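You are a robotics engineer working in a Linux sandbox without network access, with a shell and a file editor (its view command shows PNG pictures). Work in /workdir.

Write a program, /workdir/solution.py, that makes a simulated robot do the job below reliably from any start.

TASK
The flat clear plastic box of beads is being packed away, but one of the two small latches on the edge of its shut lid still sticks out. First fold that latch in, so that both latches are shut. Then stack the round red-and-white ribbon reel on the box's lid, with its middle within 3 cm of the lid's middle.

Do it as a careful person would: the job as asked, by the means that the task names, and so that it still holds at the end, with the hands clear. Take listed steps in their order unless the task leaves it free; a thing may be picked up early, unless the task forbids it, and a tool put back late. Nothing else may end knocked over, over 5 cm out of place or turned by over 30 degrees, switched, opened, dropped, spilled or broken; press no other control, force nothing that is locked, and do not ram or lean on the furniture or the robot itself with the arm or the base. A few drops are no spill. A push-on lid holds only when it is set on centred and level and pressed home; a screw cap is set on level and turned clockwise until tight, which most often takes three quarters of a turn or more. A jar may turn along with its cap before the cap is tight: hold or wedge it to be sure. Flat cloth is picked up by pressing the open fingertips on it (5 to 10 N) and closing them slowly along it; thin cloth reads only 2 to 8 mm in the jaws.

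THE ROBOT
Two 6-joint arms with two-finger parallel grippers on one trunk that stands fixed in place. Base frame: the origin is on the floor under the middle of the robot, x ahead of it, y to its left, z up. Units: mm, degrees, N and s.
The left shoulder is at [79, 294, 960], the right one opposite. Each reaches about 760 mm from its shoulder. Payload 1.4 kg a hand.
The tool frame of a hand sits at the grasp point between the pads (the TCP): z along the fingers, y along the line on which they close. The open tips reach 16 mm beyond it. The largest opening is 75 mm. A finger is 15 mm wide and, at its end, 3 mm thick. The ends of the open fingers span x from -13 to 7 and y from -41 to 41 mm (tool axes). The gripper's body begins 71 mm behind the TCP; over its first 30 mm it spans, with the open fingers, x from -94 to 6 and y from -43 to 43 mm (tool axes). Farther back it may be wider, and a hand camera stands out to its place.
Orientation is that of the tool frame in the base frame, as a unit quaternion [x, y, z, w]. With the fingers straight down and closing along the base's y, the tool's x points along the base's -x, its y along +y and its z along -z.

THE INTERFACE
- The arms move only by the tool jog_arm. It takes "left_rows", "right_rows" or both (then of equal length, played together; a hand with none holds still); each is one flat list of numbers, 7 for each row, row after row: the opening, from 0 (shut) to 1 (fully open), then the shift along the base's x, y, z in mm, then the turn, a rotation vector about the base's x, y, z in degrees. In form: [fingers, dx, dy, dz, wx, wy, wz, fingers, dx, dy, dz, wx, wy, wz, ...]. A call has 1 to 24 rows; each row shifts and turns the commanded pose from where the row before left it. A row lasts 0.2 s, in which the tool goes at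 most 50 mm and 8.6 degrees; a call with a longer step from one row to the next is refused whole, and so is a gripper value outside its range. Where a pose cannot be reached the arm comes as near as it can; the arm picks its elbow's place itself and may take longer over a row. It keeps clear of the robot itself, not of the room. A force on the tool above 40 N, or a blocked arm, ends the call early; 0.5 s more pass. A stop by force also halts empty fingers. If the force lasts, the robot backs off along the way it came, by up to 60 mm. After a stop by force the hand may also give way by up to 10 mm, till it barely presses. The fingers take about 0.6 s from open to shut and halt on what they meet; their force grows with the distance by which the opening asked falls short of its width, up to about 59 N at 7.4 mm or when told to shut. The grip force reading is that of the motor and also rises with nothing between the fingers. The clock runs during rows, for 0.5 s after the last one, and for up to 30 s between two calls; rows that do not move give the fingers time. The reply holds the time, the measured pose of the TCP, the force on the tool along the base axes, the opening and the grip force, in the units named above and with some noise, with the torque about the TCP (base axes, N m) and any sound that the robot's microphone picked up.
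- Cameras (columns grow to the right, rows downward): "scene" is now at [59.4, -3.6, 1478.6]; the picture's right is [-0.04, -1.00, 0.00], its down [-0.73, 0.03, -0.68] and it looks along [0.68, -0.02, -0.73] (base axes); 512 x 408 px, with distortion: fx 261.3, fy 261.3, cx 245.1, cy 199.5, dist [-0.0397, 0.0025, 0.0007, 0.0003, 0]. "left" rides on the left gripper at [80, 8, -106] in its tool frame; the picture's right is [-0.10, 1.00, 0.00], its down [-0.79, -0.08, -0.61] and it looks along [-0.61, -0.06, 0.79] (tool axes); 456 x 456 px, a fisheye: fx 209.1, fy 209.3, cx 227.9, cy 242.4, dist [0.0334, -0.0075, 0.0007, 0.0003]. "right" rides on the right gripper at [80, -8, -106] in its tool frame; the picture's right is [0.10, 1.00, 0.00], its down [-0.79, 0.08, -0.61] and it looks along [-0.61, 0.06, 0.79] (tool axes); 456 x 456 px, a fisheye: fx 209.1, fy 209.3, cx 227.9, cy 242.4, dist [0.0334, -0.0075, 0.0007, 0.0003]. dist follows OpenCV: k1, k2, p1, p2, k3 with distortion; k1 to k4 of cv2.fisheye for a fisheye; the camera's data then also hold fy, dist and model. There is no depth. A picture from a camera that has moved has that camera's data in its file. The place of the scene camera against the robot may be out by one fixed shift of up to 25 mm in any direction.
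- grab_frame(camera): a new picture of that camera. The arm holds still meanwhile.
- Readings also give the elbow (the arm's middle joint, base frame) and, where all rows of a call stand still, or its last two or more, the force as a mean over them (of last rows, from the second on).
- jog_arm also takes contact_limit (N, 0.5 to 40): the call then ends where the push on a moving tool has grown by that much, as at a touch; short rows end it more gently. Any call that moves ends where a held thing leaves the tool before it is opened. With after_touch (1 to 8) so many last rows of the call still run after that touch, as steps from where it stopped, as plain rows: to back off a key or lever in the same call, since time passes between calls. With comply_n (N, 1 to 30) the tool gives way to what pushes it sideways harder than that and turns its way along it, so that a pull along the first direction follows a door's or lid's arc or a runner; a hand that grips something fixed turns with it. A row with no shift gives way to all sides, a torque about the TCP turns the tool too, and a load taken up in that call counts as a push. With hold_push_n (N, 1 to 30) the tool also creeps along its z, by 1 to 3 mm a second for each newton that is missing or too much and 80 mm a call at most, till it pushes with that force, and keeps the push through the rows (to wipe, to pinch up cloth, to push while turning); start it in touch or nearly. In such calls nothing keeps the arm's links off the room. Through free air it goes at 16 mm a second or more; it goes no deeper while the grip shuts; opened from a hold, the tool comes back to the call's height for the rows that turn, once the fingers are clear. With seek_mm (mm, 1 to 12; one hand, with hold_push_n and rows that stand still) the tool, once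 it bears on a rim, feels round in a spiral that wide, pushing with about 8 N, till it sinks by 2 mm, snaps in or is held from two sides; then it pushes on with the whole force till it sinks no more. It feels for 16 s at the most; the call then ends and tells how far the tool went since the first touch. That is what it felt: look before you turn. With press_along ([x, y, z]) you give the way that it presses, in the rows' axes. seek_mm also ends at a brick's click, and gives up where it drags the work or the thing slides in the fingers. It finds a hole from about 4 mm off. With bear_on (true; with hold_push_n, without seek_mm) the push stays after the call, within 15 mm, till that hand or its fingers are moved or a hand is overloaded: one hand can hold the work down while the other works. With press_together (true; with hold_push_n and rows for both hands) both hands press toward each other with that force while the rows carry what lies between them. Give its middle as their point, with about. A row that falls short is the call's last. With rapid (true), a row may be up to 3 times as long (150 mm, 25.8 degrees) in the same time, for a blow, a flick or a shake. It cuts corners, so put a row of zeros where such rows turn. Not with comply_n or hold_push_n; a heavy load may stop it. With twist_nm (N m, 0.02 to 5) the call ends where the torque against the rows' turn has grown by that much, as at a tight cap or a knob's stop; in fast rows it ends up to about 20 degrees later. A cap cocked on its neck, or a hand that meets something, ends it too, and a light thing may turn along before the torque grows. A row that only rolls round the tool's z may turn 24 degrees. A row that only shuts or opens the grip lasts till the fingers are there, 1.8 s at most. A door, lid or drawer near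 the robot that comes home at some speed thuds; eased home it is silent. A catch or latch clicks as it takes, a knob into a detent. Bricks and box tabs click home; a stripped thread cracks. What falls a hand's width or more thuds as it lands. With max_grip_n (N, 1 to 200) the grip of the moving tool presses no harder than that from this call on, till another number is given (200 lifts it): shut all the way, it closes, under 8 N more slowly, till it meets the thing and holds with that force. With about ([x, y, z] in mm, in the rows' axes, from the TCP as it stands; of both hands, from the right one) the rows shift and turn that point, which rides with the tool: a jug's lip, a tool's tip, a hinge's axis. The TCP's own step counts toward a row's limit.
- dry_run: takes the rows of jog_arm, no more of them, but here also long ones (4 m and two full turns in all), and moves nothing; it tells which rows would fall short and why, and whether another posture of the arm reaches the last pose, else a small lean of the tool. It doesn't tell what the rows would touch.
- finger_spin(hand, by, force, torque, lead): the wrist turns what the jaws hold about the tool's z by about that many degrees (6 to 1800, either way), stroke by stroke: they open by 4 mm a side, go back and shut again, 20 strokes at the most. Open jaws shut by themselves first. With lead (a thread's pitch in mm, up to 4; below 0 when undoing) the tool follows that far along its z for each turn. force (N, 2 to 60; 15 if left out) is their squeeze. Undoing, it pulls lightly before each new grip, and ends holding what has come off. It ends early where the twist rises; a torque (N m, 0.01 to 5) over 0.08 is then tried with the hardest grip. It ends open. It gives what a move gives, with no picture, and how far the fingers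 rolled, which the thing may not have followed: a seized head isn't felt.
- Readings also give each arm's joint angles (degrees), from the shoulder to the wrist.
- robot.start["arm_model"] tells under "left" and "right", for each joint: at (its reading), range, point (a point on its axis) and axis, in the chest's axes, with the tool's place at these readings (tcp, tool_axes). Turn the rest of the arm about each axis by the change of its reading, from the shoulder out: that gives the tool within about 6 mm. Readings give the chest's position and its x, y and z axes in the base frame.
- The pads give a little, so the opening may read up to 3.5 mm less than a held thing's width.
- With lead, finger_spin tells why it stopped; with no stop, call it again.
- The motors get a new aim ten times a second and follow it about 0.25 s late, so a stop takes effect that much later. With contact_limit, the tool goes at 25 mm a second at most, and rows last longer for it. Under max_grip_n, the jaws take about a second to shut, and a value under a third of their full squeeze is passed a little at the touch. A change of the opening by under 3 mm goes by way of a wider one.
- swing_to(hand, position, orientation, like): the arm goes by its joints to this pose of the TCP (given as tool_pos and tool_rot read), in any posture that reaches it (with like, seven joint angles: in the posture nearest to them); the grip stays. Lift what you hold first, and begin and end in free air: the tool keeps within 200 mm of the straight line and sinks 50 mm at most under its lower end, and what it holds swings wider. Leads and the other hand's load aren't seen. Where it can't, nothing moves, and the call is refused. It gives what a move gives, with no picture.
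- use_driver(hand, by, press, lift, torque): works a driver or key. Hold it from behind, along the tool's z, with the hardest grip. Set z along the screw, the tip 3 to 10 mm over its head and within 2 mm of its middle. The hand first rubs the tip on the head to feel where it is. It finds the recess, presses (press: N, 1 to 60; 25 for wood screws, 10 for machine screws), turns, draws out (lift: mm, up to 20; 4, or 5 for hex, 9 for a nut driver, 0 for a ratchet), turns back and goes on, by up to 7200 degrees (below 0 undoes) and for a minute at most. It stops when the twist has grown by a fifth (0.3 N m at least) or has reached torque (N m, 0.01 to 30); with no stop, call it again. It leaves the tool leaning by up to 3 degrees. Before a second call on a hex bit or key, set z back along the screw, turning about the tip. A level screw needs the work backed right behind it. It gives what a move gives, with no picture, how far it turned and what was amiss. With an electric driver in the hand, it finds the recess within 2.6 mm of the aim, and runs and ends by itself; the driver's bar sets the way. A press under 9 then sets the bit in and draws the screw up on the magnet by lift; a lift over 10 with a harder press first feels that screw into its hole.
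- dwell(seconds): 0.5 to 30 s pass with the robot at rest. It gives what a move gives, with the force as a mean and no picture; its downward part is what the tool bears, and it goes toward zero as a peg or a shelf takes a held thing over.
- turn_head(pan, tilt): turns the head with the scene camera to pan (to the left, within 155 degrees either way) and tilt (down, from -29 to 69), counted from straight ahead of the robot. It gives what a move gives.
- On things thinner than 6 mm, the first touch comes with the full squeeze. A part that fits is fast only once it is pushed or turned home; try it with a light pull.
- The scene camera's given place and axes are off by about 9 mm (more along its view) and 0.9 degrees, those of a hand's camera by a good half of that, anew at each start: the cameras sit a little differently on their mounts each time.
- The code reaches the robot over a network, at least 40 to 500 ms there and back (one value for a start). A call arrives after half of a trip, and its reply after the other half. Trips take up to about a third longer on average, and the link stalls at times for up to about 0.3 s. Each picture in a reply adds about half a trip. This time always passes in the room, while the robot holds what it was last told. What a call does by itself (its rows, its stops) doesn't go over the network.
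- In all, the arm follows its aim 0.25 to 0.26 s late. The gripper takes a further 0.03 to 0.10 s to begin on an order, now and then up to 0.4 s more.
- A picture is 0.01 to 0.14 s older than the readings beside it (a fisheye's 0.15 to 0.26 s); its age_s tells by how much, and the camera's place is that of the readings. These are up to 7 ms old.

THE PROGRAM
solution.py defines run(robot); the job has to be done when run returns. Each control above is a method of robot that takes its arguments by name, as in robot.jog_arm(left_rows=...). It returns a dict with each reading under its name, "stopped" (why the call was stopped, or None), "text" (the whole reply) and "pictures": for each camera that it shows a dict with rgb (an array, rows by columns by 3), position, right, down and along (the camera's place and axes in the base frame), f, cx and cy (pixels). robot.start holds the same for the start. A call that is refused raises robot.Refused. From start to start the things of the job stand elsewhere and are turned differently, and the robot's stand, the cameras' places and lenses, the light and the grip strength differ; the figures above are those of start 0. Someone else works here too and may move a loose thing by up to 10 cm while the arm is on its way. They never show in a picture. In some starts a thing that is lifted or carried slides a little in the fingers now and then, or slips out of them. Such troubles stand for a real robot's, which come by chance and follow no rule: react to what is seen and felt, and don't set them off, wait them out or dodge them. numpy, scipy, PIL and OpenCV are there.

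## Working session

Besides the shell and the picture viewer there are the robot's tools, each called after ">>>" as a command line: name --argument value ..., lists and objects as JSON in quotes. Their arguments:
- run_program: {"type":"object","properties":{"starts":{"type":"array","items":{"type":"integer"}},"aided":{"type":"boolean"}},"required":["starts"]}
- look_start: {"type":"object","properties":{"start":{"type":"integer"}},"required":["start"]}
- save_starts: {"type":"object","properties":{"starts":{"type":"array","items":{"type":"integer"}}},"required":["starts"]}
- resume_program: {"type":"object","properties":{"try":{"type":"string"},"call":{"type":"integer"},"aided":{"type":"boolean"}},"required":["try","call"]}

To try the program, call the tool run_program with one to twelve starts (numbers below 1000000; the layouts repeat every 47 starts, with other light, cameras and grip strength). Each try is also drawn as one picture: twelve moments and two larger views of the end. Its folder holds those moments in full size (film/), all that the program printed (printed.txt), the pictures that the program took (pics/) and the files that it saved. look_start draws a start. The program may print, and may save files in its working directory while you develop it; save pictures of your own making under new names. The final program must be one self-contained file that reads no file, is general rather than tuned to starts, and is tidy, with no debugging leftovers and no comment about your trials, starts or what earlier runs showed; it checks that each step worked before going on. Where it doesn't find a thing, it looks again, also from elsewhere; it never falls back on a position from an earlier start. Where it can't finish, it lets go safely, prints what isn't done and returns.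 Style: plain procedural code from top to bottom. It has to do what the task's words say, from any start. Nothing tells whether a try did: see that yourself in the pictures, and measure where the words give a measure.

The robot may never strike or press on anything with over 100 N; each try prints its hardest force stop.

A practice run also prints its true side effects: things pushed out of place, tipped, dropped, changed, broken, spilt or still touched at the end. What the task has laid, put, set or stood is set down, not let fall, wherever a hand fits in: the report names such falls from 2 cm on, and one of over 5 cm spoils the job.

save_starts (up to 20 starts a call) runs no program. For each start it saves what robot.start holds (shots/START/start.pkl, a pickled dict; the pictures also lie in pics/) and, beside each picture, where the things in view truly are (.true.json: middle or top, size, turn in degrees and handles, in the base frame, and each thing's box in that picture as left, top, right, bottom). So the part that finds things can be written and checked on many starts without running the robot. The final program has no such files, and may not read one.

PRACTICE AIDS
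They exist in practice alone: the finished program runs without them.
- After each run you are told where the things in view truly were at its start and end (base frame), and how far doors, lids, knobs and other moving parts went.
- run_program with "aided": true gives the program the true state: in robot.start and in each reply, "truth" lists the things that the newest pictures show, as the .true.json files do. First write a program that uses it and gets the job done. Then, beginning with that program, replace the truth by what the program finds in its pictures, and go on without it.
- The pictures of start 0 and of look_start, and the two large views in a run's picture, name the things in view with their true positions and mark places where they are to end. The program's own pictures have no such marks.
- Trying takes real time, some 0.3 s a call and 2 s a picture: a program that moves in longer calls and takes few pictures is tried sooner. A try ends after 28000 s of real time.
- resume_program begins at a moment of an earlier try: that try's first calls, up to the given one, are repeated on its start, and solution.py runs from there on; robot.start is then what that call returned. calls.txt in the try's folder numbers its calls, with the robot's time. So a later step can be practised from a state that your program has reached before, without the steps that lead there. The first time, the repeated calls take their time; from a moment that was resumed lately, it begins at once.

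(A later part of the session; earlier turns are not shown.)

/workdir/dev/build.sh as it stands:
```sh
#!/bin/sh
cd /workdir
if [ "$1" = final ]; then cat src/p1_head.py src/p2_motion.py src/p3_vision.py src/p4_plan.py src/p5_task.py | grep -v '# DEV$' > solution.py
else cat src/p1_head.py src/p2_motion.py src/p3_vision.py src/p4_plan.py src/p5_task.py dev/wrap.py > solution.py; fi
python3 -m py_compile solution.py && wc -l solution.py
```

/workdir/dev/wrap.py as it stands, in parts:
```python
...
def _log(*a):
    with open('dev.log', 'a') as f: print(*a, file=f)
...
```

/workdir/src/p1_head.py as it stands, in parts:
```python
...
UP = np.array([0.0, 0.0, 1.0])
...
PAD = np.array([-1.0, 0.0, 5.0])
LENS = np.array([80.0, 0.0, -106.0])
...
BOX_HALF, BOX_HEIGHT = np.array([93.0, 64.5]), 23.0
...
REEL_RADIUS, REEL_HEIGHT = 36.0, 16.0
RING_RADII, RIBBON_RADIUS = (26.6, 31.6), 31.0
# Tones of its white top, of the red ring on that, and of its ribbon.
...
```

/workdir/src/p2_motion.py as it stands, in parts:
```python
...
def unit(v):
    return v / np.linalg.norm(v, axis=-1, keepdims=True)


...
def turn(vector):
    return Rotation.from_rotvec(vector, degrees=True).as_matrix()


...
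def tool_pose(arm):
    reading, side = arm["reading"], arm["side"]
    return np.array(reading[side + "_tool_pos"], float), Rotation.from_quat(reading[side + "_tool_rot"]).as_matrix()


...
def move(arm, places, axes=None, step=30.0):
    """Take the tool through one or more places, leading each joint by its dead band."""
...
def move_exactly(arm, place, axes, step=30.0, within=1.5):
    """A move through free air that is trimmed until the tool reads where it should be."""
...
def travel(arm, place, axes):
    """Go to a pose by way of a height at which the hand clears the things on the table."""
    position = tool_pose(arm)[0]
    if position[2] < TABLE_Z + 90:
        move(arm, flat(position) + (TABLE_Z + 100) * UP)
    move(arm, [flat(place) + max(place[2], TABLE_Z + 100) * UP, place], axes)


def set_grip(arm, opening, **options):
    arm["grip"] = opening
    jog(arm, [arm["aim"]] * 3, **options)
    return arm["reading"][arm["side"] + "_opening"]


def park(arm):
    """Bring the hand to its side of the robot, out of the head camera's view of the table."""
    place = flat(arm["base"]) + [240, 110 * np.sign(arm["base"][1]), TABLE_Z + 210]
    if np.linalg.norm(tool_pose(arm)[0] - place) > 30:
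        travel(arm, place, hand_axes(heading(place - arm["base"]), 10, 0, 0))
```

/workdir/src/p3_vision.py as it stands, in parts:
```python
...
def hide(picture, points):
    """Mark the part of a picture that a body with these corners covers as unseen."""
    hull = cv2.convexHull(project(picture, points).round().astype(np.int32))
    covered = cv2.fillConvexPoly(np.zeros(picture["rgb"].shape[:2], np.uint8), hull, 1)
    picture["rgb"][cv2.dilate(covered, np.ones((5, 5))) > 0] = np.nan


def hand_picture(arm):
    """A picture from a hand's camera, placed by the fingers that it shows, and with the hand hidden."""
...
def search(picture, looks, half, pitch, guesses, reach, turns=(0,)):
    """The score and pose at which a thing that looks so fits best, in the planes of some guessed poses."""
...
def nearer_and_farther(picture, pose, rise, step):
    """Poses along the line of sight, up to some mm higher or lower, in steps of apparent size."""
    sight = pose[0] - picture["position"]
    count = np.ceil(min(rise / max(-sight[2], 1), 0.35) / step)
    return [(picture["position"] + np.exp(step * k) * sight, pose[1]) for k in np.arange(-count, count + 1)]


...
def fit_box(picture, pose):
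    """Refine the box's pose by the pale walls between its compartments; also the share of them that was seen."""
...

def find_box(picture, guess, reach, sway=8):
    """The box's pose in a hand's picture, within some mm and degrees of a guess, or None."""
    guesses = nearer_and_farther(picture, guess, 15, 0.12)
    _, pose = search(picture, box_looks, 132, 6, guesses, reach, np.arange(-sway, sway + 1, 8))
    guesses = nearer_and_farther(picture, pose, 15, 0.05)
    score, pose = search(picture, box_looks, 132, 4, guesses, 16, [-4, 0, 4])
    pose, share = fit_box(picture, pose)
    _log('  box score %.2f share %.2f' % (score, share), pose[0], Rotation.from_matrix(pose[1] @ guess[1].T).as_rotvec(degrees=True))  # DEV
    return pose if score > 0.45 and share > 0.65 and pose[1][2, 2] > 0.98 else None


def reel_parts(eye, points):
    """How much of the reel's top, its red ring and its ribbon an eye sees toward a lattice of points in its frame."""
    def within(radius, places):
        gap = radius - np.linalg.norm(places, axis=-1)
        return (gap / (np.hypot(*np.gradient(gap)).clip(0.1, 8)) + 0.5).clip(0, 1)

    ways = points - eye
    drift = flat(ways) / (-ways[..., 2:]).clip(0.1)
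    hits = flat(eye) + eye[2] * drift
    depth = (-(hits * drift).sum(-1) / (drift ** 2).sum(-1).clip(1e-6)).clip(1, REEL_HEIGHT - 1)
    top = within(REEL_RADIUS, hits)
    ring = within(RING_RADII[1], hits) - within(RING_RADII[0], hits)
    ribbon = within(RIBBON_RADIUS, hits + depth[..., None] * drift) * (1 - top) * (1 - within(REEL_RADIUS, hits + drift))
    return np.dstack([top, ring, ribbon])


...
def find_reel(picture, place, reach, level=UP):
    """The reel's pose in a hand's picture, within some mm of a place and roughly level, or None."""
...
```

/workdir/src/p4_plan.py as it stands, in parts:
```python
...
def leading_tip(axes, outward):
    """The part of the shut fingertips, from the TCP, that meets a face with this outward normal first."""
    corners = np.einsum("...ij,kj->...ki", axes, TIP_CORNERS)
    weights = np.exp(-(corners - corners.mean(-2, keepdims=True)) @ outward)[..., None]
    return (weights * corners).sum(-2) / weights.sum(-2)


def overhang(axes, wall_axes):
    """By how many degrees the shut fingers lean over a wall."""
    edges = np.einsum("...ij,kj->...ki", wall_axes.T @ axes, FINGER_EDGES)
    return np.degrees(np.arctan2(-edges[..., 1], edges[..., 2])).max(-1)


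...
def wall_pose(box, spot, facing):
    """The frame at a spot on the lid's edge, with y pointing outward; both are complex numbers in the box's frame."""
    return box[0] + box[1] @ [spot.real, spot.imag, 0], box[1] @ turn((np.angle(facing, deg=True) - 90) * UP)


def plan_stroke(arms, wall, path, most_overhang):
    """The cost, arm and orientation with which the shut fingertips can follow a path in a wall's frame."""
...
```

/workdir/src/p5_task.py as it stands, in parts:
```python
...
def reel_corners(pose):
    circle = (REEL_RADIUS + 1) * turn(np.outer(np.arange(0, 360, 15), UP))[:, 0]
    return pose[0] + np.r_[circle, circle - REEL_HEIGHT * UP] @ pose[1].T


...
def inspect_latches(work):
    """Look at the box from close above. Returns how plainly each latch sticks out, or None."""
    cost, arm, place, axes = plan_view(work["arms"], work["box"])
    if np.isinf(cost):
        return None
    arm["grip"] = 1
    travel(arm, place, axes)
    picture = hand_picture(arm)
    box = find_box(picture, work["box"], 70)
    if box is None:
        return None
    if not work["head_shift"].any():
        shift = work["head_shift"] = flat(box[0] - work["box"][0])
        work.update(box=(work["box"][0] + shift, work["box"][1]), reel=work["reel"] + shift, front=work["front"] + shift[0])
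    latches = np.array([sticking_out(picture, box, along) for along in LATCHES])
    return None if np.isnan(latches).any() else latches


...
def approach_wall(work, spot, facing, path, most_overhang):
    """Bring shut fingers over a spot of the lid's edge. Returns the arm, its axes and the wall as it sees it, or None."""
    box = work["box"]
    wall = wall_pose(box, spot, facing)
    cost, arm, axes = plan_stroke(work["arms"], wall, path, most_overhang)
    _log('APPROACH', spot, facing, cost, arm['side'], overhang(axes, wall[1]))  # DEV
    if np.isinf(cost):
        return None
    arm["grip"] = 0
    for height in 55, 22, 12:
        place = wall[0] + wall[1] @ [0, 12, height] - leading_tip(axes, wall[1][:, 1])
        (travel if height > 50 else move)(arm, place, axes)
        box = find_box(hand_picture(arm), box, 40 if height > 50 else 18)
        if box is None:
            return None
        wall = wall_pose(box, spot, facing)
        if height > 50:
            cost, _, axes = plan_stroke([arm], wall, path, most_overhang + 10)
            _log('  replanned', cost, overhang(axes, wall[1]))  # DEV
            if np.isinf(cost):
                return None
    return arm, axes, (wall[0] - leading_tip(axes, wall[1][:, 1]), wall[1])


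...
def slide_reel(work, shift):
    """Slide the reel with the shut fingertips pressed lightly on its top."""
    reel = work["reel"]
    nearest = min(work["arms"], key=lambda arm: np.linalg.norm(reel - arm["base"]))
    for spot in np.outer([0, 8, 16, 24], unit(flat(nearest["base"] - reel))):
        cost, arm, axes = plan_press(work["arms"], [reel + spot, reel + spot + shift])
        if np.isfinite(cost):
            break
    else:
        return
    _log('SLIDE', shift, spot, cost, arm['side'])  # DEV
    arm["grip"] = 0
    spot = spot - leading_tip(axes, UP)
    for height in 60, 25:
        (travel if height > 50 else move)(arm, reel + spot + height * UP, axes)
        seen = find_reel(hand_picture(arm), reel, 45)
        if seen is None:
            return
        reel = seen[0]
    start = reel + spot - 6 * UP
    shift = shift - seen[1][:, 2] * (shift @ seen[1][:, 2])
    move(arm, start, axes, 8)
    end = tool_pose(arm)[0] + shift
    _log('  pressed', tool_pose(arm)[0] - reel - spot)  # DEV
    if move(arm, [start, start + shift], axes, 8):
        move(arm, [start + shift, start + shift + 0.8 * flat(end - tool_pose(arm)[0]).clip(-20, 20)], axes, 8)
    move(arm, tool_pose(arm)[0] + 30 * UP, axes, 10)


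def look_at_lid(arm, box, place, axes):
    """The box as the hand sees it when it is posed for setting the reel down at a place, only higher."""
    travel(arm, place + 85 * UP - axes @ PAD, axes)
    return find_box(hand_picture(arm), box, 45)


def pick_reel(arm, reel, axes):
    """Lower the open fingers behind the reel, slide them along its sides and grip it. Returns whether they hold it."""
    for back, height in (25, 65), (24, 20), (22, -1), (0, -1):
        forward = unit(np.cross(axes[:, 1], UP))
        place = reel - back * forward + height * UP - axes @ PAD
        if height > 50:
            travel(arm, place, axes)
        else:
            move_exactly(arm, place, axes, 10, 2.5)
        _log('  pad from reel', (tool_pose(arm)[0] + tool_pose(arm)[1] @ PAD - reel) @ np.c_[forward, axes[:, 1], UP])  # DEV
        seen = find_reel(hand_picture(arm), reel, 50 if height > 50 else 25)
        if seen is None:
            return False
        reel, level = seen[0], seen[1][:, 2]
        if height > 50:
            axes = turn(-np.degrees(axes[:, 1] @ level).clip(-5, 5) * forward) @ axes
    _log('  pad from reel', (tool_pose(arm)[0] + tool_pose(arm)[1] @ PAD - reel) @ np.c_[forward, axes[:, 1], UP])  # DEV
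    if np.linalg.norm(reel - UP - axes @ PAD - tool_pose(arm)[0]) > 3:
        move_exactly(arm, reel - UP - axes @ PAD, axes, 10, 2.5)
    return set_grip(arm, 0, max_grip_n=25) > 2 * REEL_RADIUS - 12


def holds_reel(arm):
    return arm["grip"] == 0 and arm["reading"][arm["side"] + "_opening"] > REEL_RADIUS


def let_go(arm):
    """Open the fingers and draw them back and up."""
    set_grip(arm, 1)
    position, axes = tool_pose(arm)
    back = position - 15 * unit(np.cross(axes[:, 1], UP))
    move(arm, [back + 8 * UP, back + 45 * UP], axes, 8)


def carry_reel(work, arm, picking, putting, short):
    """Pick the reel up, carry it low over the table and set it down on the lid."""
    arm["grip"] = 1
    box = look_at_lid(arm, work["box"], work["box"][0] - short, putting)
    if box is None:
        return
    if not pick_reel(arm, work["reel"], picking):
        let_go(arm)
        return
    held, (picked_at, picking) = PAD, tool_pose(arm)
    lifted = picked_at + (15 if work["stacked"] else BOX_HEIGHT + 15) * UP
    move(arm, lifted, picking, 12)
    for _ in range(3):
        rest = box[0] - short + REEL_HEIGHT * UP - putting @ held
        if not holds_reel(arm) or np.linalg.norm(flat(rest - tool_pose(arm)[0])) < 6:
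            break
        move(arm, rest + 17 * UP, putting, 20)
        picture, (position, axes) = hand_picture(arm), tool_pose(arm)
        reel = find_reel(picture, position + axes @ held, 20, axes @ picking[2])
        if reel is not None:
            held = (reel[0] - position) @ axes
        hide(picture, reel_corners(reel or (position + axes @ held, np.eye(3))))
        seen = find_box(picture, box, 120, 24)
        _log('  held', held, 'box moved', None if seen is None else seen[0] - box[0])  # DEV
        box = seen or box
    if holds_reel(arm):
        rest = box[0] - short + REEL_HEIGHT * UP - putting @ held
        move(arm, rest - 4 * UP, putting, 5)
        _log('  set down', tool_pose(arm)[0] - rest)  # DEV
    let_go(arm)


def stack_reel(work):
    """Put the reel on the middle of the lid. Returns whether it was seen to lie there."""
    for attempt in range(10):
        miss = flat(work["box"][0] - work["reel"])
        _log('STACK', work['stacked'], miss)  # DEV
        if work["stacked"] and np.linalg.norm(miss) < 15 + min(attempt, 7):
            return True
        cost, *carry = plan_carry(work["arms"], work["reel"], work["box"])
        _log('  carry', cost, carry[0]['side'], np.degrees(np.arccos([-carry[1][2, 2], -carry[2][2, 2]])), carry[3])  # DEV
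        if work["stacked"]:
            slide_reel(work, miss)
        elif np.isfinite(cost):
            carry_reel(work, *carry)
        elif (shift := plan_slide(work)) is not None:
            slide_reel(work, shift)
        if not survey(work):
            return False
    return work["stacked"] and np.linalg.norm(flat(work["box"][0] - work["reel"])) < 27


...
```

```bash
cd /workdir; python3 - <<'E'
import re
s=open('src/p1_head.py').read().replace("(26.6, 31.6), 31.0","(26.6, 31.6), 30.6");open('src/p1_head.py','w').write(s)
s=open('src/p3_vision.py').read()
i=s.index('def find_box');j=s.index('def reel_parts')
s=s[:i]+'''def spot_box(picture, guess, reach):
    """The box's rough pose in a hand's picture, within some mm of a guess, or None."""
    _, pose = search(picture, box_looks, 132, 6, nearer_and_farther(picture, guess, 15, 0.12), reach, [-8, 0, 8])
    score, pose = search(picture, box_looks, 132, 4, nearer_and_farther(picture, pose, 15, 0.05), 16, [-4, 0, 4])
    _log('  box score %.2f' % score, pose[0] - guess[0])  # DEV
    return pose if score > 0.42 else None


def find_box(picture, guess, reach):
    """The box's exact pose in a hand's picture, within some mm of a guess, or None."""
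    rough = spot_box(picture, guess, reach)
    if rough is None:
        return None
    starts = [rough, guess] if np.linalg.norm(rough[0] - guess[0]) < 18 else [rough]
    pose, share = max((fit_box(picture, start) for start in starts), key=lambda fit: fit[1])
    _log('  box share %.2f' % share, pose[0], Rotation.from_matrix(pose[1] @ guess[1].T).as_rotvec(degrees=True))  # DEV
    return pose if share > 0.7 and pose[1][2, 2] > 0.98 else None


'''+s[j:]
open('src/p3_vision.py','w').write(s)
s=open('src/p2_motion.py').read()
s+='''

def reach_out(arms, arm, grip, place, axes):
    """Send one hand over the table, once the other one is out of its way."""
    for other in arms:
        if other is not arm:
            park(other)
    arm["grip"] = grip
    travel(arm, place, axes)
'''
open('src/p2_motion.py','w').write(s)
s=open('src/p5_task.py').read()
s=s.replace('''    arm["grip"] = 1
    travel(arm, place, axes)
''','''    reach_out(work["arms"], arm, 1, place, axes)
''')
s=s.replace('''    arm["grip"] = 0
    for height in 55, 22, 12:
        place = wall[0] + wall[1] @ [0, 12, height] - leading_tip(axes, wall[1][:, 1])
        (travel if height > 50 else move)(arm, place, axes)
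        box = find_box(hand_picture(arm), box, 40 if height > 50 else 18)
        if box is None:
            return None
        wall = wall_pose(box, spot, facing)
        if height > 50:
            cost, _, axes = plan_stroke([arm], wall, path, most_overhang + 10)
            _log('  replanned', cost, overhang(axes, wall[1]))  # DEV
            if np.isinf(cost):
                return None
''','''    reach_out(work["arms"], arm, 0, wall[0] + wall[1] @ [0, 12, 55] - leading_tip(axes, wall[1][:, 1]), axes)
    box = find_box(hand_picture(arm), box, 36)
    if box is None:
        return None
    wall = wall_pose(box, spot, facing)
    cost, _, axes = plan_stroke([arm], wall, path, most_overhang + 10)
    _log('  replanned', cost, overhang(axes, wall[1]))  # DEV
    if np.isinf(cost):
        return None
    move(arm, wall[0] + wall[1] @ [0, 12, 15] - leading_tip(axes, wall[1][:, 1]), axes, 15)
    box = find_box(hand_picture(arm), box, 18)
    if box is None:
        return None
    wall = wall_pose(box, spot, facing)
''')
s=s.replace('''    arm["grip"] = 0
    spot = spot - leading_tip(axes, UP)
    for height in 60, 25:
        (travel if height > 50 else move)(arm, reel + spot + height * UP, axes)
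        seen = find_reel(hand_picture(arm), reel, 45)
        if seen is None:
            return
        reel = seen[0]
    start = reel + spot - 6 * UP
    shift = shift - seen[1][:, 2] * (shift @ seen[1][:, 2])
    move(arm, start, axes, 8)
''','''    spot = spot - leading_tip(axes, UP)
    reach_out(work["arms"], arm, 0, reel + spot + 60 * UP, axes)
    for height in 22, -6:
        seen = find_reel(hand_picture(arm), reel, 30)
        if seen is None:
            return
        reel, level = seen[0], seen[1][:, 2]
        start = reel + spot + height * UP
        move(arm, start, axes, 10)
    shift = shift - level * (shift @ level)
''')
i=s.index('def look_at_lid');j=s.index('def holds_reel')
s=s[:i]+'''def pick_reel(arm, reel, axes):
    """Lower the open fingers behind the reel, slide them along its sides and grip it. Returns whether they hold it."""
    forward = unit(np.cross(axes[:, 1], UP))
    travel(arm, reel - 25 * forward + 65 * UP - axes @ PAD, axes)
    seen = find_reel(hand_picture(arm), reel, 40)
    if seen is None:
        return False
    axes = turn(-np.degrees(axes[:, 1] @ seen[1][:, 2]).clip(-5, 5) * forward) @ axes
    for back, height in (24, 20), (22, 0), (0, 0):
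        move_exactly(arm, seen[0] - back * forward + height * UP - axes @ PAD, axes, 10, 2.5)
        seen = find_reel(hand_picture(arm), seen[0], 12, seen[1][:, 2])
        if seen is None or np.linalg.norm(seen[0] - reel) > 50:
            return False
        _log('  pad from reel', (tool_pose(arm)[0] + tool_pose(arm)[1] @ PAD - seen[0]) @ np.c_[forward, axes[:, 1], UP])  # DEV
    if np.linalg.norm(seen[0] - axes @ PAD - tool_pose(arm)[0]) > 3:
        move_exactly(arm, seen[0] - axes @ PAD, axes, 10, 2.5)
    return set_grip(arm, 0, max_grip_n=25) > 2 * REEL_RADIUS - 12


'''+s[j:]
i=s.index('def carry_reel');j=s.index('def stack_reel')
s=s[:i]+'''def carry_reel(work, arm, picking, putting, short):
    """Pick the reel up, carry it low and set it down on the lid; or back on the table, if the box has gone."""
    reach_out(work["arms"], arm, 1, work["box"][0] - short + 85 * UP - putting @ PAD, putting)
    box = find_box(hand_picture(arm), work["box"], 36)
    if box is None:
        return
    if pick_reel(arm, work["reel"], picking):
        picked_at, picking = tool_pose(arm)
        lifted, top = picked_at + (BOX_HEIGHT + 15) * UP, box[0] - short + REEL_HEIGHT * UP
        move(arm, lifted, picking, 12)
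    if holds_reel(arm):
        move(arm, top + 15 * UP - putting @ PAD, putting, 20)
    if holds_reel(arm):
        picture, (position, axes) = hand_picture(arm), tool_pose(arm)
        gripped = position + axes @ PAD, axes @ picking.T
        reel = find_reel(picture, gripped[0], 20, gripped[1][:, 2]) or gripped
        hide(picture, reel_corners(reel))
        seen = spot_box(picture, box, 24)
        _log('  held', (reel[0] - position) @ axes)  # DEV
        if seen is not None and np.linalg.norm(seen[0] - box[0]) < 35:
            rest = position + top - reel[0]
            move(arm, [rest + 10 * UP, rest - 6 * UP], putting, 6)
            _log('  set down', tool_pose(arm)[0] - rest)  # DEV
        else:
            move(arm, [lifted, picked_at - 4 * UP], picking, 12)
    let_go(arm)


'''+s[j:]
open('src/p5_task.py','w').write(s)
E
dev/build.sh
cat > dev/lg.sh <<'E'
#!/bin/sh
# brief log
for d in "$@"; do echo "== $d"; grep -E '^[A-Z]|not found|reach|stopped|  carry|missed|set down|replanned' $d/dev.log | grep -v -E '^LENS|^SURVEY|reach_out' | cut -c1-200; grep -E 'out of reach' $d/dev.log | cut -c1-250; cat $d/printed.txt; done
E
chmod +x dev/lg.sh
```

```text
994 solution.py
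```

>>> run_program --starts '[8,34,1,13,4,6]' --aided true

```text
start 8: the program ran to its end; ended at 310 s after 141 calls; force stops 0; side effects: none; picture: runs/016_start8/film.png
truly, at the start (base frame, mm): ribbon reel middle [673.0, -75.0, 758.0], turned -105.0 degrees; bead box middle [572.0, 190.0, 760.0], turned -108.0 degrees; bead box lid middle [572.0, 190.0, 772.0], turned to -0.0 degrees (shut 0.0, open 184.0)
truly, at the end (base frame, mm): left bead box latch middle [656.0, 222.0, 767.0], turned to -0.0 degrees (shut 0.0, open 70.0); ribbon reel middle [566.0, 179.0, 781.0], turned -82.0 degrees; bead box middle [579.0, 191.0, 760.0], turned -106.0 degrees; bead box lid middle [578.0, 192.0, 772.0], turned to -0.0 degrees (shut 0.0, open 184.0); elastic cord hank middle [641.0, 255.0, 755.0], turned -82.0 degrees
truly, parts that move: bead box lid turns from 0 (shut) to 184 (open) degrees: -0 at the start, -0 to 0.2 on the way, -0 at the end; left bead box latch turns from 0 (shut) to 70 (open) degrees: 70 at the start, 0 to 70 on the way, -0 at the end; right bead box latch turns from 0 (shut) to 70 (open) degrees: -0 at the start, -0 to -0 on the way, -0 at the end; glue pot switch turns from 12 (shut) to -12 (open) degrees: 12 at the start, 12 to 12 on the way, 12 at the end; felt flower turns from 0 (shut) to 55 (open) degrees: 0.2 at the start, 0.2 to 0.2 on the way, 0.2 at the end; felt flower turns from 0 (shut) to 55 (open) degrees: 0 at the start, 0 to 0 on the way, 0 at the end; kitchen scale tare button slides from 0 (shut) to 2 (open) mm: -0 at the start, -0 to -0 on the way, -0 at the end; felt flower turns from 0 (shut) to 55 (open) degrees: 0.2 at the start, 0.2 to 0.2 on the way, 0.2 at the end

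start 34: the program ran to its end; ended at 409 s after 220 calls; force stops 0; side effects: none; picture: runs/016_start34/film.png
truly, at the start (base frame, mm): ribbon reel middle [658.0, -268.0, 758.0], turned -176.0 degrees; bead box middle [672.0, 117.0, 760.0], turned -131.0 degrees; bead box lid middle [671.0, 118.0, 772.0], turned to -0.0 degrees (shut 0.0, open 184.0); index card middle [730.0, 300.0, 751.0], turned -85.0 degrees
truly, at the end (base frame, mm): left bead box latch middle [718.0, 98.0, 767.0], turned to -0.0 degrees (shut 0.0, open 70.0); ribbon reel middle [628.0, 114.0, 781.0], turned -153.0 degrees; bead box middle [637.0, 118.0, 760.0], turned -141.0 degrees; winder crank middle [604.0, 695.0, 802.0], turned to 0.0 degrees (shut 0.0, open 360.0)
truly, parts that move: bead box lid turns from 0 (shut) to 184 (open) degrees: -0 at the start, -0 to 0.2 on the way, -0 at the end; winder crank turns from 0 (shut) to 360 (open) degrees: 0 at the start, 0 to 0 on the way, 0 at the end; glue pot switch turns from 12 (shut) to -12 (open) degrees: 12 at the start, 12 to 12 on the way, 12 at the end; left bead box latch turns from 0 (shut) to 70 (open) degrees: 70 at the start, 0 to 70 on the way, -0 at the end; right bead box latch turns from 0 (shut) to 70 (open) degrees: -0 at the start, -0 to -0 on the way, -0 at the end; felt flower turns from 0 (shut) to 55 (open) degrees: 0.2 at the start, 0.2 to 0.2 on the way, 0.2 at the end; felt flower turns from 0 (shut) to 55 (open) degrees: 0 at the start, 0 to 0 on the way, 0 at the end; felt flower turns from 0 (shut) to 55 (open) degrees: 0 at the start, 0 to 0 on the way, 0 at the end

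start 1: the program ran to its end; ended at 66 s after 39 calls; force stops 0; side effects: none; picture: runs/016_start1/film.png
truly, at the start (base frame, mm): ribbon reel middle [726.0, 4.0, 758.0], turned -137.0 degrees; bead box middle [543.0, 149.0, 760.0], turned 131.0 degrees; bead box lid middle [544.0, 150.0, 772.0], turned to -0.0 degrees (shut 0.0, open 184.0)
truly, at the end (base frame, mm): left bead box latch middle [526.0, 68.0, 767.0], turned to -0.0 degrees (shut 0.0, open 70.0); ribbon reel middle [723.0, -63.0, 758.0], turned -133.0 degrees; bead box middle [543.0, 149.0, 760.0], turned 131.0 degrees; right bead box latch middle [460.0, 144.0, 767.0], turned to -0.0 degrees (shut 0.0, open 70.0); bead box lid middle [544.0, 150.0, 772.0], turned to -0.0 degrees (shut 0.0, open 184.0)
truly, parts that move: bead box lid turns from 0 (shut) to 184 (open) degrees: -0 at the start, -0 to -0 on the way, -0 at the end; left bead box latch turns from 0 (shut) to 70 (open) degrees: 70 at the start, -0 to 70 on the way, -0 at the end; right bead box latch turns from 0 (shut) to 70 (open) degrees: -0 at the start, -0 to -0 on the way, -0 at the end
Not done: the reel is not on the middle of the lid.

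start 13: the program ran to its end; ended at 166 s after 72 calls; force stops 0; side effects: none; picture: runs/016_start13/film.png
truly, at the start (base frame, mm): ribbon reel middle [552.0, -130.0, 758.0], turned 94.0 degrees; bead box middle [740.0, 101.0, 760.0], turned 27.0 degrees
truly, at the end (base frame, mm): ribbon reel middle [552.0, -130.0, 758.0], turned 94.0 degrees; bead box middle [740.0, 101.0, 760.0], turned 27.0 degrees
truly, parts that move: bead box lid turns from 0 (shut) to 184 (open) degrees: -0 at the start, -0 to 0.1 on the way, -0 at the end; felt flower turns from 0 (shut) to 55 (open) degrees: 0.2 at the start, 0.2 to 0.2 on the way, 0.2 at the end; felt flower turns from 0 (shut) to 55 (open) degrees: 0 at the start, 0 to 0 on the way, 0 at the end; left bead box latch turns from 0 (shut) to 70 (open) degrees: 70 at the start, -0 to 70 on the way, -0 at the end; glue pot switch turns from 12 (shut) to -12 (open) degrees: 12 at the start, 12 to 12 on the way, 12 at the end; crackle bead turns from 0 (shut) to 55 (open) degrees: -0 at the start, -0 to -0 on the way, -0 at the end; right bead box latch turns from 0 (shut) to 70 (open) degrees: -0 at the start, -0 to -0 on the way, -0 at the end; felt flower turns from 0 (shut) to 55 (open) degrees: 0 at the start, 0 to 0 on the way, 0 at the end
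Not done: the reel is not on the middle of the lid.

start 4: the program ran to its end; ended at 280 s after 167 calls; force stops 0; side effects: bead box was pushed out of place; picture: runs/016_start4/film.png
truly, at the start (base frame, mm): ribbon reel middle [632.0, -12.0, 758.0], turned 71.0 degrees; bead box middle [660.0, 164.0, 760.0], turned 52.0 degrees; bead box lid middle [661.0, 164.0, 772.0], turned to -0.0 degrees (shut 0.0, open 184.0)
truly, at the end (base frame, mm): ribbon reel middle [626.0, 153.0, 758.0], turned 108.0 degrees; bead box middle [660.0, 289.0, 760.0], turned 30.0 degrees; bead box lid middle [660.0, 289.0, 772.0], turned to -0.0 degrees (shut 0.0, open 184.0)
truly, parts that move: bead box lid turns from 0 (shut) to 184 (open) degrees: -0 at the start, -0 to -0 on the way, -0 at the end; left bead box latch turns from 0 (shut) to 70 (open) degrees: 70 at the start, 0 to 70 on the way, -0 at the end; right bead box latch turns from 0 (shut) to 70 (open) degrees: -0 at the start, -0 to -0 on the way, -0 at the end; felt flower turns from 0 (shut) to 55 (open) degrees: 0.2 at the start, 0.2 to 0.2 on the way, 0.2 at the end; felt flower turns from 0 (shut) to 55 (open) degrees: 0.2 at the start, 0.2 to 0.2 on the way, 0.2 at the end; felt flower turns from 0 (shut) to 55 (open) degrees: 0 at the start, 0 to 0 on the way, 0 at the end
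Not done: the reel is not on the middle of the lid.

start 6: the program ran to its end; ended at 76 s after 50 calls; force stops 0; side effects: none; picture: runs/016_start6/film.png
truly, at the start (base frame, mm): ribbon reel middle [397.0, -139.0, 758.0], turned 158.0 degrees; bead box middle [489.0, 117.0, 760.0], turned -140.0 degrees; bead box lid middle [488.0, 117.0, 772.0], turned to -0.0 degrees (shut 0.0, open 184.0); index card middle [680.0, 350.0, 751.0], turned -85.0 degrees
truly, at the end (base frame, mm): left bead box latch middle [569.0, 98.0, 767.0], turned to -0.0 degrees (shut 0.0, open 70.0); ribbon reel middle [484.0, 120.0, 781.0], turned -172.0 degrees; bead box middle [488.0, 117.0, 760.0], turned -140.0 degrees; bead box lid middle [488.0, 117.0, 772.0], turned to -0.0 degrees (shut 0.0, open 184.0); tailor's chalk middle [661.0, -368.0, 753.0], turned -70.0 degrees; index card middle [680.0, 350.0, 751.0], turned -85.0 degrees
truly, parts that move: bead box lid turns from 0 (shut) to 184 (open) degrees: -0 at the start, -0 to -0 on the way, -0 at the end; winder crank turns from 0 (shut) to 360 (open) degrees: 0 at the start, 0 to 0 on the way, 0 at the end; right bead box latch turns from 0 (shut) to 70 (open) degrees: -0 at the start, -0 to -0 on the way, -0 at the end; left bead box latch turns from 0 (shut) to 70 (open) degrees: 70 at the start, -0 to 70 on the way, -0 at the end; felt flower turns from 0 (shut) to 55 (open) degrees: 0.2 at the start, 0.2 to 0.2 on the way, 0.2 at the end; kitchen scale tare button slides from 0 (shut) to 2 (open) mm: -0 at the start, -0 to -0 on the way, -0 at the end
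```

```bash
cd /workdir; dev/lg.sh runs/016_start{8,34,4} | uniq | cut -c1-130; for s in 1 13; do echo == $s; grep -v '^[0-9]' runs/016_start$s/dev.log | sed -n '/DISPLACED/,$p' | head -22; done
```

```text
== runs/016_start8
LATCHES [ 1.  -0.1] None
PUSH (-76+64.5j) 1j [  0. -40.   0.]
APPROACH (-76+64.5j) 1j 115.5748402784219 left 34.30116518537926
  replanned 116.0430577199786 33.800085893785784
  missed [ 1.3 -3.7 -4.1]
PUSH (93+48j) (1+0j) [ -0. -25.   0.]
APPROACH (93+48j) (1+0j) 24.5567847350896 left -4.085671232994486
  replanned 24.556793554353792 -8.217574044417328
  missed [ 1.6 -2.2  1.8]
PUSH (76-64.5j) (-0-1j) [ -5.1 -14.1   0. ]
APPROACH (76-64.5j) (-0-1j) 24.572520820699598 left -3.448433774006295
  replanned 25.076375485369773 -4.046260163618865
  missed [-0.2 -0.8  2.5]
PUSH (76-64.5j) (-0-1j) [  0. -15.   0.]
APPROACH (76-64.5j) (-0-1j) 24.122333864496827 left -3.6863449163578954
  replanned 24.101179929297277 -3.6968049590727263
  missed [-0.4 -0.2  2.4]
PUSH (-76+64.5j) 1j [  0. -80.   0.]
APPROACH (-76+64.5j) 1j 91.08914793091982 left 25.95984648839629
  replanned 92.17704828477468 24.669828645964294
  missed [-0.  -4.9 -8.1]
APPROACH (-50.5+64.5j) 1j 41.82206761353204 left 5.650433425432018
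  replanned 44.567767214265764 7.937332627349127
LATCHES [-0.4 -0.2] True
DISPLACED (-53.02518536378409+9.72202118564229j) 37.0
PUSH (76+64.5j) 1j [  0. -25.   0.]
APPROACH (76+64.5j) 1j 70.87953126877966 left 12.154394415506472
  replanned 72.51030645770476 12.411629364480397
  missed [-1.5 -4.9 -5.3]
DISPLACED (-67.84426322614178+8.695960755665283j) 30.999999999999993
PUSH (-76-64.5j) (-0-1j) [  0. -80.   0.]
APPROACH (-76-64.5j) (-0-1j) 23.58382757959617 left -4.158794288213947
  replanned 23.57171055385583 -4.9256593520700225
  missed [-1.1 -0.4  0.9]
DISPLACED (-18.81820279616477+11.876882893307567j) 12.499999999999977
PUSH (-76-64.5j) (-0-1j) [  0. -40.   0.]
APPROACH (-76-64.5j) (-0-1j) 27.51928474811374 left -5.198833435275661
  replanned 27.317065885599874 -4.924163557870727
  missed [ 0.6 -0.9  3.4]
DISPLACED (5.181797203835231-0.12311710669243325j) 1.5
STACK False [-99. 261.   0.]
  carry 43.76478886543507 right [45. 53.] [ 8.7  8.2 -0. ]
  set down [-7.1 -5.4  1.6]
STACK True [ 8.4 11.8 -0. ]
== runs/016_start34
LATCHES [1.  0.2] None
PUSH (-76-64.5j) (-0-1j) [-27.4 -75.2   0. ]
APPROACH (-76-64.5j) (-0-1j) 41.19676533510418 left -13.721438624254821
  replanned 40.65709667564761 -10.620221971726629
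  missed [-0.6 -2.6  4.2]
PUSH (-76-64.5j) (-0-1j) [-20.5 -56.4   0. ]
APPROACH (-76-64.5j) (-0-1j) 54.58552198477722 left -14.107571988001943
  replanned 54.468879660086195 -12.378455593459153
  missed [-3.9 -2.5  3.2]
PUSH (76+64.5j) 1j [  0. -80.   0.]
APPROACH (76+64.5j) 1j 41.914858224933404 right -6.403125273671492
  replanned 43.22233111916903 -5.4005666879979355
  missed [-0.7 -4.1  4.4]
PUSH (-26-64.5j) (-0-1j) [-20.5 -56.4   0. ]
APPROACH (-26-64.5j) (-0-1j) 49.230340327941335 left -9.60535602446318
  replanned 52.030755084038525 -4.634715788317835
  missed [ 0.5 -3.7  4.3]
PUSH 64.5j 1j [ 13.7 -37.6   0. ]
APPROACH 64.5j 1j 54.454647904557284 right -4.438227417291716
  replanned 56.95309854937077 -8.639832905096926
  missed [ 1.9 -3.3  1.4]
PUSH (76+64.5j) 1j [  5.1 -14.1   0. ]
APPROACH (76+64.5j) 1j 34.7550377095514 right -5.634657585626229
  replanned 37.833715021554355 -8.244631798686612
  missed [-2.   0.8  1.6]
PUSH (-26-64.5j) (-0-1j) [-27.4 -75.2   0. ]
APPROACH (-26-64.5j) (-0-1j) 47.48043303671117 left -7.243598760301086
  replanned 49.248714635130874 -6.0766056705601725
  missed [-1.6 -0.4 -0.7]
APPROACH (-50.5+64.5j) 1j 52.22053579353679 right -7.167601653154669
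  replanned 53.5693206634003 -5.696400269920594
LATCHES [0.2 0.4] True
DISPLACED (-2.9074912673468134-97.93849199982863j) -53.00000000000001
PUSH (-26+64.5j) 1j [  0. -60.   0.]
APPROACH (-26+64.5j) 1j 54.49621138472408 right -7.103145722955701
  replanned 56.19509909846437 -10.59360663152482
  missed [ 2.4 -6.4  2.2]
DISPLACED (-8.907491267346813-55.93849199982863j) -44.50000000000001
PUSH (76-64.5j) (-0-1j) [ -5.1 -14.1   0. ]
APPROACH (76-64.5j) (-0-1j) 15.021063873958045 left -5.064803089681331
  replanned 17.09138461383085 -3.6366896515499247
  missed [ 2.1 -1.2  0.5]
DISPLACED (-5.953068008310197-61.417547466827834j) -41.499999999999986
PUSH (76-64.5j) (-0-1j) [ -5.1 -14.1   0. ]
APPROACH (76-64.5j) (-0-1j) 16.65672564645648 left -4.177122870868876
  replanned 18.777275345056992 -4.973890394238942
  missed [ 1.8 -1.5  3.9]
DISPLACED (-5.953068008310197-67.41754746682784j) -40.00000000000001
PUSH (76-64.5j) (-0-1j) [ -5.1 -14.1   0. ]
APPROACH (76-64.5j) (-0-1j) 18.206288021957675 left -3.640903174298768
  replanned 18.776732200841654 -4.710863466475788
  missed [ 1.5 -1.1  2. ]
DISPLACED (-5.953068008310197-73.41754746682784j) -36.99999999999999
PUSH (-26+64.5j) 1j [ 27.4 -75.2   0. ]
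APPROACH (-26+64.5j) 1j 56.73254086211026 right -7.799503242078195
  replanned 54.37172796091189 -5.0223503281226884
  missed [ 2.5 -4.5 -0.2]
DISPLACED (-41.06235297501212-15.731509432209357j) -34.500000000000014
PUSH (-26+64.5j) 1j [  0. -60.   0.]
APPROACH (-26+64.5j) 1j 61.862472749399544 right -7.9123586771063685
  replanned 63.40987364353916 -4.809639286331582
  missed [ 3.2 -6.3 -0.7]
DISPLACED (-61.809415055993554+26.15958421152468j) -24.500000000000007
PUSH (76-64.5j) (-0-1j) [  0. -60.   0.]
APPROACH (76-64.5j) (-0-1j) 17.127419736968356 left -4.6231949845868066
  replanned 18.05349053787029 -3.539755347316766
  missed [ 3.8 -0.7  3.8]
DISPLACED (-38.90749126734681-1.938491999828635j) -9.999999999999995
PUSH (93+0j) (1+0j) [ -5.1 -14.1   0. ]
APPROACH (93+0j) (1+0j) 18.76674017989646 left -7.201175041084769
  replanned 18.535831568050032 -5.435535704194799
  missed [-0.4 -3.5  1.7]
STACK False [-31.8 377.6   0. ]
  carry 45.523039197718596 right [45. 53.] [13.   9.3 -0. ]
  reel not found 0.17567457
STACK False [ 43.2 374.6   0. ]
  carry 45.523039197718596 right [45. 53.] [13.   9.3 -0. ]
  set down [3.1 0.6 2. ]
STACK True [ 7.7  4.1 -0. ]
== runs/016_start4
LATCHES [1. 0.] None
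APPROACH (-50.5+64.5j) 1j 23.518391827227454 left -4.757263629323965
  replanned 25.141413635071643 -4.810394725262548
LATCHES [-0.1  0.1] True
DISPLACED (0.3972246216816302-0.6396014036853899j) 1.4999999999999933
STACK False [ 29.6 172.2   0. ]
  carry 13.92716085110584 left [45. 45.] [ 0. -0. -0.]
STACK False [ 29.6 172.2   0. ]
  carry 13.0059444263853 left [45. 45.] [ 0. -0. -0.]
STACK False [ 29.6 172.2   0. ]
  carry 13.92716085110584 left [45. 45.] [ 0. -0. -0.]
STACK False [ 29.6 172.2   0. ]
  carry 13.92716085110584 left [45. 45.] [ 0. -0. -0.]
STACK False [ 29.6 172.2   0. ]
  carry 13.92716085110584 left [45. 45.] [ 0. -0. -0.]
STACK False [ 29.6 172.2   0. ]
  carry 13.608194969319857 left [45. 45.] [ 0. -0. -0.]
STACK False [ 29.6 172.2   0. ]
  carry 13.92716085110584 left [45. 45.] [ 0. -0. -0.]
STACK False [ 29.6 172.2   0. ]
  carry 13.92716085110584 left [45. 45.] [ 0. -0. -0.]
STACK False [ 29.6 172.2   0. ]
  carry 13.92716085110584 left [45. 45.] [ 0. -0. -0.]
STACK False [ 29.6 172.2   0. ]
  carry 13.92716085110584 left [45. 45.] [ 0. -0. -0.]
155 257.6 l stack_reel>carry_reel>pick_reel>move_exactly [651.5, -28.6, 770.8] F [-0.4, 0.9, 4.0] o 74.4 0.0 left hand out of reac
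157 259.4 l stack_reel>carry_reel>pick_reel>move_exactly [651.4, -28.6, 770.6] F [-0.2, 2.8, 5.6] o 74.4 0.1 left hand out of reac
159 262.0 l stack_reel>carry_reel [655.5, -35.1, 771.2] F [0.5, 0.9, 2.6] o 64.8 21.0 left hand out of reach, approached as fa:row
160 265.9 l stack_reel>carry_reel [657.7, 155.3, 785.6] F [3.8, -1.0, 0.5] o 38.6 0.0 stopped in row 11 (left hand):the held thing
  reel not found 0.2281677
162 270.5 l stack_reel>carry_reel [653.3, -25.4, 790.7] F [1.1, 0.1, 0.3] o 0.2 18.2 left hand out of reach, approached as fa:row 
165 275.4 l stack_reel>survey>park>travel [652.4, -28.7, 857.8] F [-2.8, 2.4, 0.9] o 75.0 0.1 left hand out of reach, approached a
155 257.6 l stack_reel>carry_reel>pick_reel>move_exactly [651.5, -28.6, 770.8] F [-0.4, 0.9, 4.0] o 74.4 0.0 left hand out of reac
157 259.4 l stack_reel>carry_reel>pick_reel>move_exactly [651.4, -28.6, 770.6] F [-0.2, 2.8, 5.6] o 74.4 0.1 left hand out of reac
159 262.0 l stack_reel>carry_reel [655.5, -35.1, 771.2] F [0.5, 0.9, 2.6] o 64.8 21.0 left hand out of reach, approached as fa:row
162 270.5 l stack_reel>carry_reel [653.3, -25.4, 790.7] F [1.1, 0.1, 0.3] o 0.2 18.2 left hand out of reach, approached as fa:row 
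165 275.4 l stack_reel>survey>park>travel [652.4, -28.7, 857.8] F [-2.8, 2.4, 0.9] o 75.0 0.1 left hand out of reach, approached a
Not done: the reel is not on the middle of the lid.
== 1
DISPLACED (0.9362671393549817+0.5202974348734699j) 0.0
STACK False [-176.3  145.1    0. ]
  carry inf left [10. 10.] [ 0. -0. -0.]
SLIDE [  -0. -200.    0.] [-0.  0.  0.] 76.77366491041208 right
  reel not found 0.10724789
SURVEY reel 0.62 box 0.67 [715. -63. 766.] [542.6 147.9 773. ] 130
STACK False [-172.4  210.9    0. ]
  carry inf left [10. 10.] [ 0. -0. -0.]
SURVEY reel 0.62 box 0.68 [715. -63. 766.] [541.7 148.1 773. ] 130
STACK False [-173.3  211.1    0. ]
  carry inf left [10. 10.] [ 0. -0. -0.]
SURVEY reel 0.61 box 0.67 [715. -63. 766.] [542.6 147.9 773. ] 130
STACK False [-172.4  210.9    0. ]
  carry inf left [10. 10.] [ 0. -0. -0.]
SURVEY reel 0.62 box 0.67 [715. -63. 766.] [541.7 148.1 773. ] 130
STACK False [-173.3  211.1    0. ]
  carry inf left [10. 10.] [ 0. -0. -0.]
SURVEY reel 0.61 box 0.68 [715. -63. 766.] [541.7 148.1 773. ] 130
STACK False [-173.3  211.1    0. ]
  carry inf left [10. 10.] [ 0. -0. -0.]
SURVEY reel 0.61 box 0.67 [715. -63. 766.] [541.7 148.1 773. ] 130
STACK False [-173.3  211.1    0. ]
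== 13
DISPLACED (-0.40960337887565856-0.9680616203804533j) -1.500000000000005
STACK False [185.2 222.    0. ]
  carry 35.68579178978346 left [45. 53.] [ 7.7 -2.3 -0. ]
  box score 0.69 [ 15.1   8.7 -38. ]
  box share 1.00 [742.1 108.4 743.2] [ 6.1  4.9 -1.3]
  reel not found 0.18575685
SURVEY reel 0.73 box 0.68 [ 550. -123.  766.] [735.2  99.  773. ] 27
STACK False [185.2 222.    0. ]
  carry 35.68579178978346 left [45. 53.] [ 7.7 -2.3 -0. ]
  box score 0.14 [ 51.4  33.  -12.5]
SURVEY reel 0.73 box 0.69 [ 550. -123.  766.] [735.2  99.  773. ] 25
STACK False [185.2 222.    0. ]
  carry 35.68579178978346 left [45. 53.] [ 7.7 -2.3 -0. ]
  box score 0.09 [-36.1  19.9   4.6]
SURVEY reel 0.73 box 0.69 [ 550. -123.  766.] [735.2  99.  773. ] 27
STACK False [185.2 222.    0. ]
  carry 35.68579178978346 left [45. 53.] [ 7.7 -2.3 -0. ]
  box score 0.15 [ 48.7 -77.4 -40.8]
SURVEY reel 0.73 box 0.70 [ 550. -123.  766.] [735.2  99.  773. ] 27
STACK False [185.2 222.    0. ]
  carry 35.68579178978346 left [45. 53.] [ 7.7 -2.3 -0. ]
  box score 0.13 [ 59.6  30.1 -12.8]
```

```bash
cd /workdir; sed -n '/DISPLACED/,$p' runs/016_start4/dev.log | grep -v GRAB | sed 's/stack_reel>//;s/carry_reel>//' | cut -c1-170 | head -24; echo ...; grep -v GRAB runs/016_start4/dev.log | sed -n '/^14[5-9]/,$p' | sed 's/stack_reel>//;s/carry_reel>//;s/left hand out of reach, approached as fa//' | cut -c1-250 | head -24; grep -E "LENS|share" runs/016_start13/dev.log; python3 dev/cam.py /tmp/a.png 4 1 0,100,456,456 $(ls runs/016_start13/g*t.pkl | sed -n 3,10p)
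```

```text
DISPLACED (0.3972246216816302-0.6396014036853899j) 1.4999999999999933
STACK False [ 29.6 172.2   0. ]
  carry 13.92716085110584 left [45. 45.] [ 0. -0. -0.]
22 36.7 l reach_out>travel [659.3, 160.9, 859.1] F [5.3, -1.2, 1.8] o 74.2 0.1 | 0.1 [660.0, 164.0, 760.0] 52.0 [632.0, -12.0, 758.0] 0
  box score 0.71 [1.1 1.2 2. ]
  box share 0.95 [663.9 161.3 777.7] [-0.9 -0.9 -1. ]
24 39.7 l pick_reel>travel [611.0, 4.8, 836.9] F [1.5, -0.2, 1.9] o 74.2 0.1 | 0.1 [660.0, 164.0, 760.0] 52.0 [632.0, -12.0, 758.0] 0
  reel score 0.83 rest 0.06 [632.4 -16.6 770.5] [-1.1  1.5] [-0.4 -0.3  1. ]
26 42.2 l pick_reel>move_exactly [610.5, 0.7, 794.9] F [5.6, -2.8, 0.4] o 74.2 0.0 | 0.1 [660.0, 164.0, 760.0] 52.0 [632.0, -12.0, 758.0] 0
  reel score 0.85 rest 0.13 [632.4 -16.5 769.6] [-2.1  1.8] [ 0.3 -0.3  1. ]
  pad from reel [-23.6  -0.3  22.4]
28 44.6 l pick_reel>move_exactly [612.0, -0.6, 773.2] F [-2.7, 1.4, 1.6] o 74.2 0.2 | 0.1 [660.0, 164.0, 760.0] 52.0 [632.0, -12.0, 758.0] 0
  reel score 0.86 rest 0.13 [677.7 -48.  751.9] [ 4.9 -6.3] [ 45.3 -31.4 -17.7]
30 47.1 l let_go>set_grip [611.9, -0.7, 773.1] F [-4.6, 2.8, 2.4] o 74.2 0.1 | 0.1 [660.0, 164.0, 760.0] 52.0 [632.0, -12.0, 758.0] 0
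31 49.3 l let_go [599.9, 9.7, 813.6] F [0.1, -1.4, -2.9] o 74.2 0.1 | 0.1 [660.0, 164.0, 760.0] 52.0 [632.0, -12.0, 758.0] 0
32 50.4 l survey>park>travel [600.0, 11.0, 846.7] F [-1.4, 1.4, -2.3] o 74.2 0.1 | 0.1 [660.0, 164.0, 760.0] 52.0 [632.0, -12.0, 758.0] 0
33 54.8 l survey>park>travel [300.8, 410.7, 961.9] F [5.8, 1.2, 2.7] o 74.2 0.2 | 0.1 [660.0, 164.0, 760.0] 52.0 [632.0, -12.0, 758.0] 0
SURVEY reel 0.70 box 0.66 [634. -12. 766.] [663.6 160.2 773. ] 50
STACK False [ 29.6 172.2   0. ]
  carry 13.0059444263853 left [45. 45.] [ 0. -0. -0.]
35 59.7 l reach_out>travel [659.1, 159.6, 859.2] F [-6.8, 2.1, 0.2] o 74.2 0.0 | 0.1 [660.0, 164.0, 760.0] 52.0 [632.0, -12.0, 758.0] 0
  box score 0.70 [0.1 3.2 6.9]
  box share 1.00 [664.  161.8 777.8] [-1.  -0.8  0.3]
37 62.6 l pick_reel>travel [611.3, 5.6, 834.8] F [6.2, -2.9, 0.9] o 74.2 0.0 | 0.1 [660.0, 164.0, 760.0] 52.0 [632.0, -12.0, 758.0] 0
...
145 244.9 l reach_out>travel [658.1, 159.0, 859.4] F [-4.3, 1.0, 0.6] o 74.2 0.0 | 0.1 [660.0, 164.0, 760.0] 52.0 [632.0, -12.0, 758.0] 0
  box score 0.71 [-2.4  0.3  7. ]
  box share 0.99 [664.4 160.9 778.5] [-0.9 -1.  -1. ]
147 247.8 l pick_reel>travel [610.5, 5.3, 833.6] F [2.3, -0.6, 2.4] o 74.2 0.0 | 0.1 [660.0, 164.0, 760.0] 52.0 [632.0, -12.0, 758.0] 0
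  reel score 0.84 rest 0.07 [632.5 -17.3 771.5] [-1.4  1.7] [0.3 1.1 0.2]
149 250.3 l pick_reel>move_exactly [609.5, -0.1, 794.2] F [0.7, 0.2, 2.1] o 74.2 0.1 | 0.1 [660.0, 164.0, 760.0] 52.0 [632.0, -12.0, 758.0] 0
  reel score 0.84 rest 0.13 [632.9 -17.6 770.8] [-2.   1.7] [ 0.7 -0.6  1.2]
  pad from reel [-24.9  -1.1  20.6]
151 252.4 l pick_reel>move_exactly [612.6, -3.1, 775.1] F [-1.7, 1.5, 2.1] o 74.2 0.0 | 0.1 [660.0, 164.0, 760.0] 52.0 [632.0, -12.0, 758.0] 0
  reel score 0.87 rest 0.12 [670.4 -40.9 756. ] [ 1.9 -5.8] [ 37.5 -23.4 -14.7]
  pad from reel [-64.5  -6.5  16.3]
153 255.5 l pick_reel>move_exactly [645.3, -24.7, 770.0] F [-13.1, 7.8, 4.3] o 74.2 0.1 | 0.1 [660.0, 164.0, 760.0] 52.0 [632.0, -12.0, 758.0] 0
154 256.7 l pick_reel>move_exactly [649.7, -27.3, 770.3] F [-4.3, 4.3, 5.2] o 74.2 0.2 | 0.1 [660.0, 164.0, 760.0] 52.0 [632.0, -12.0, 758.0] 0
155 257.6 l pick_reel>move_exactly [651.5, -28.6, 770.8] F [-0.4, 0.9, 4.0] o 74.4 0.0 :row 1 (row 1: the arm is stretched; short by 6.0 mm and 1.0 degrees) | 0.1 [660.0, 164.0, 760.0] 52.0 [632.0, -12.0, 758.0] 0
  reel score 0.87 rest 0.12 [654.1 -28.2 760.6] [ 0.1 -5.5] [10.7 -2.1 -2.7]
  pad from reel [ 2.5 -2.   7.4]
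157 259.4 l pick_reel>move_exactly [651.4, -28.6, 770.6] F [-0.2, 2.8, 5.6] o 74.4 0.1 :row 1 (row 1: the arm is stretched; short by 15.0 mm and 1.0 degrees) | 0.1 [660.0, 164.0, 760.0] 52.0 [632.0, -12.0, 758.0] 0
158 261.2 l pick_reel>set_grip [655.0, -34.2, 770.5] F [1.2, 0.4, 4.1] o 64.8 21.1 | 0.1 [660.0, 164.0, 760.0] 52.0 [636.0, -16.0, 758.0] 0
159 262.0 l carry_reel [655.5, -35.1, 771.2] F [0.5, 0.9, 2.6] o 64.8 21.0 :row 1 (row 1: the arm is stretched; short by 11.0 mm and 1.0 degrees) | 0.1 [660.0, 164.0, 760.0] 52.0 [636.0, -17.0, 758.0] 0
160 265.9 l carry_reel [657.7, 155.3, 785.6] F [3.8, -1.0, 0.5] o 38.6 0.0 stopped in row 11 (left hand):the held thing left the tool; the commanded pose is now the measured one | 0.0 [660.0, 289.0, 760.0] 31.0 [627.0, 153.0, 758.0] 0
  reel not found 0.2281677
  box score 0.19 [-68.  -15.7  11.3]
  held [-1.  0.  5.]
162 270.5 l carry_reel [653.3, -25.4, 790.7] F [1.1, 0.1, 0.3] o 0.2 18.2 :row 16 (row 16: the arm is stretched; short by 12.0 mm and 2.0 degrees) | 0.0 [660.0, 289.0, 760.0] 30.0 [626.0, 153.0, 758.0] 0
LENS [ 1.3  4.7 -6. ] 0.7264765
LENS [-0.9 -3.1 -1.4] 0.6723171
  box share 1.00 [735.6 100.  751.4] [ 5.   2.9 -4.1]
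  box share 1.00 [732.8  96.3 752.4] [ 3.8  3.7 -4.3]
  box share 1.00 [735.3  92.7 752.2] [-0.2  0.1 -0.1]
  box share 1.00 [732.  100.3 751.4] [ 4.6  3.7 -2.5]
  box share 1.00 [742.1 108.4 743.2] [ 6.1  4.9 -1.3]
```

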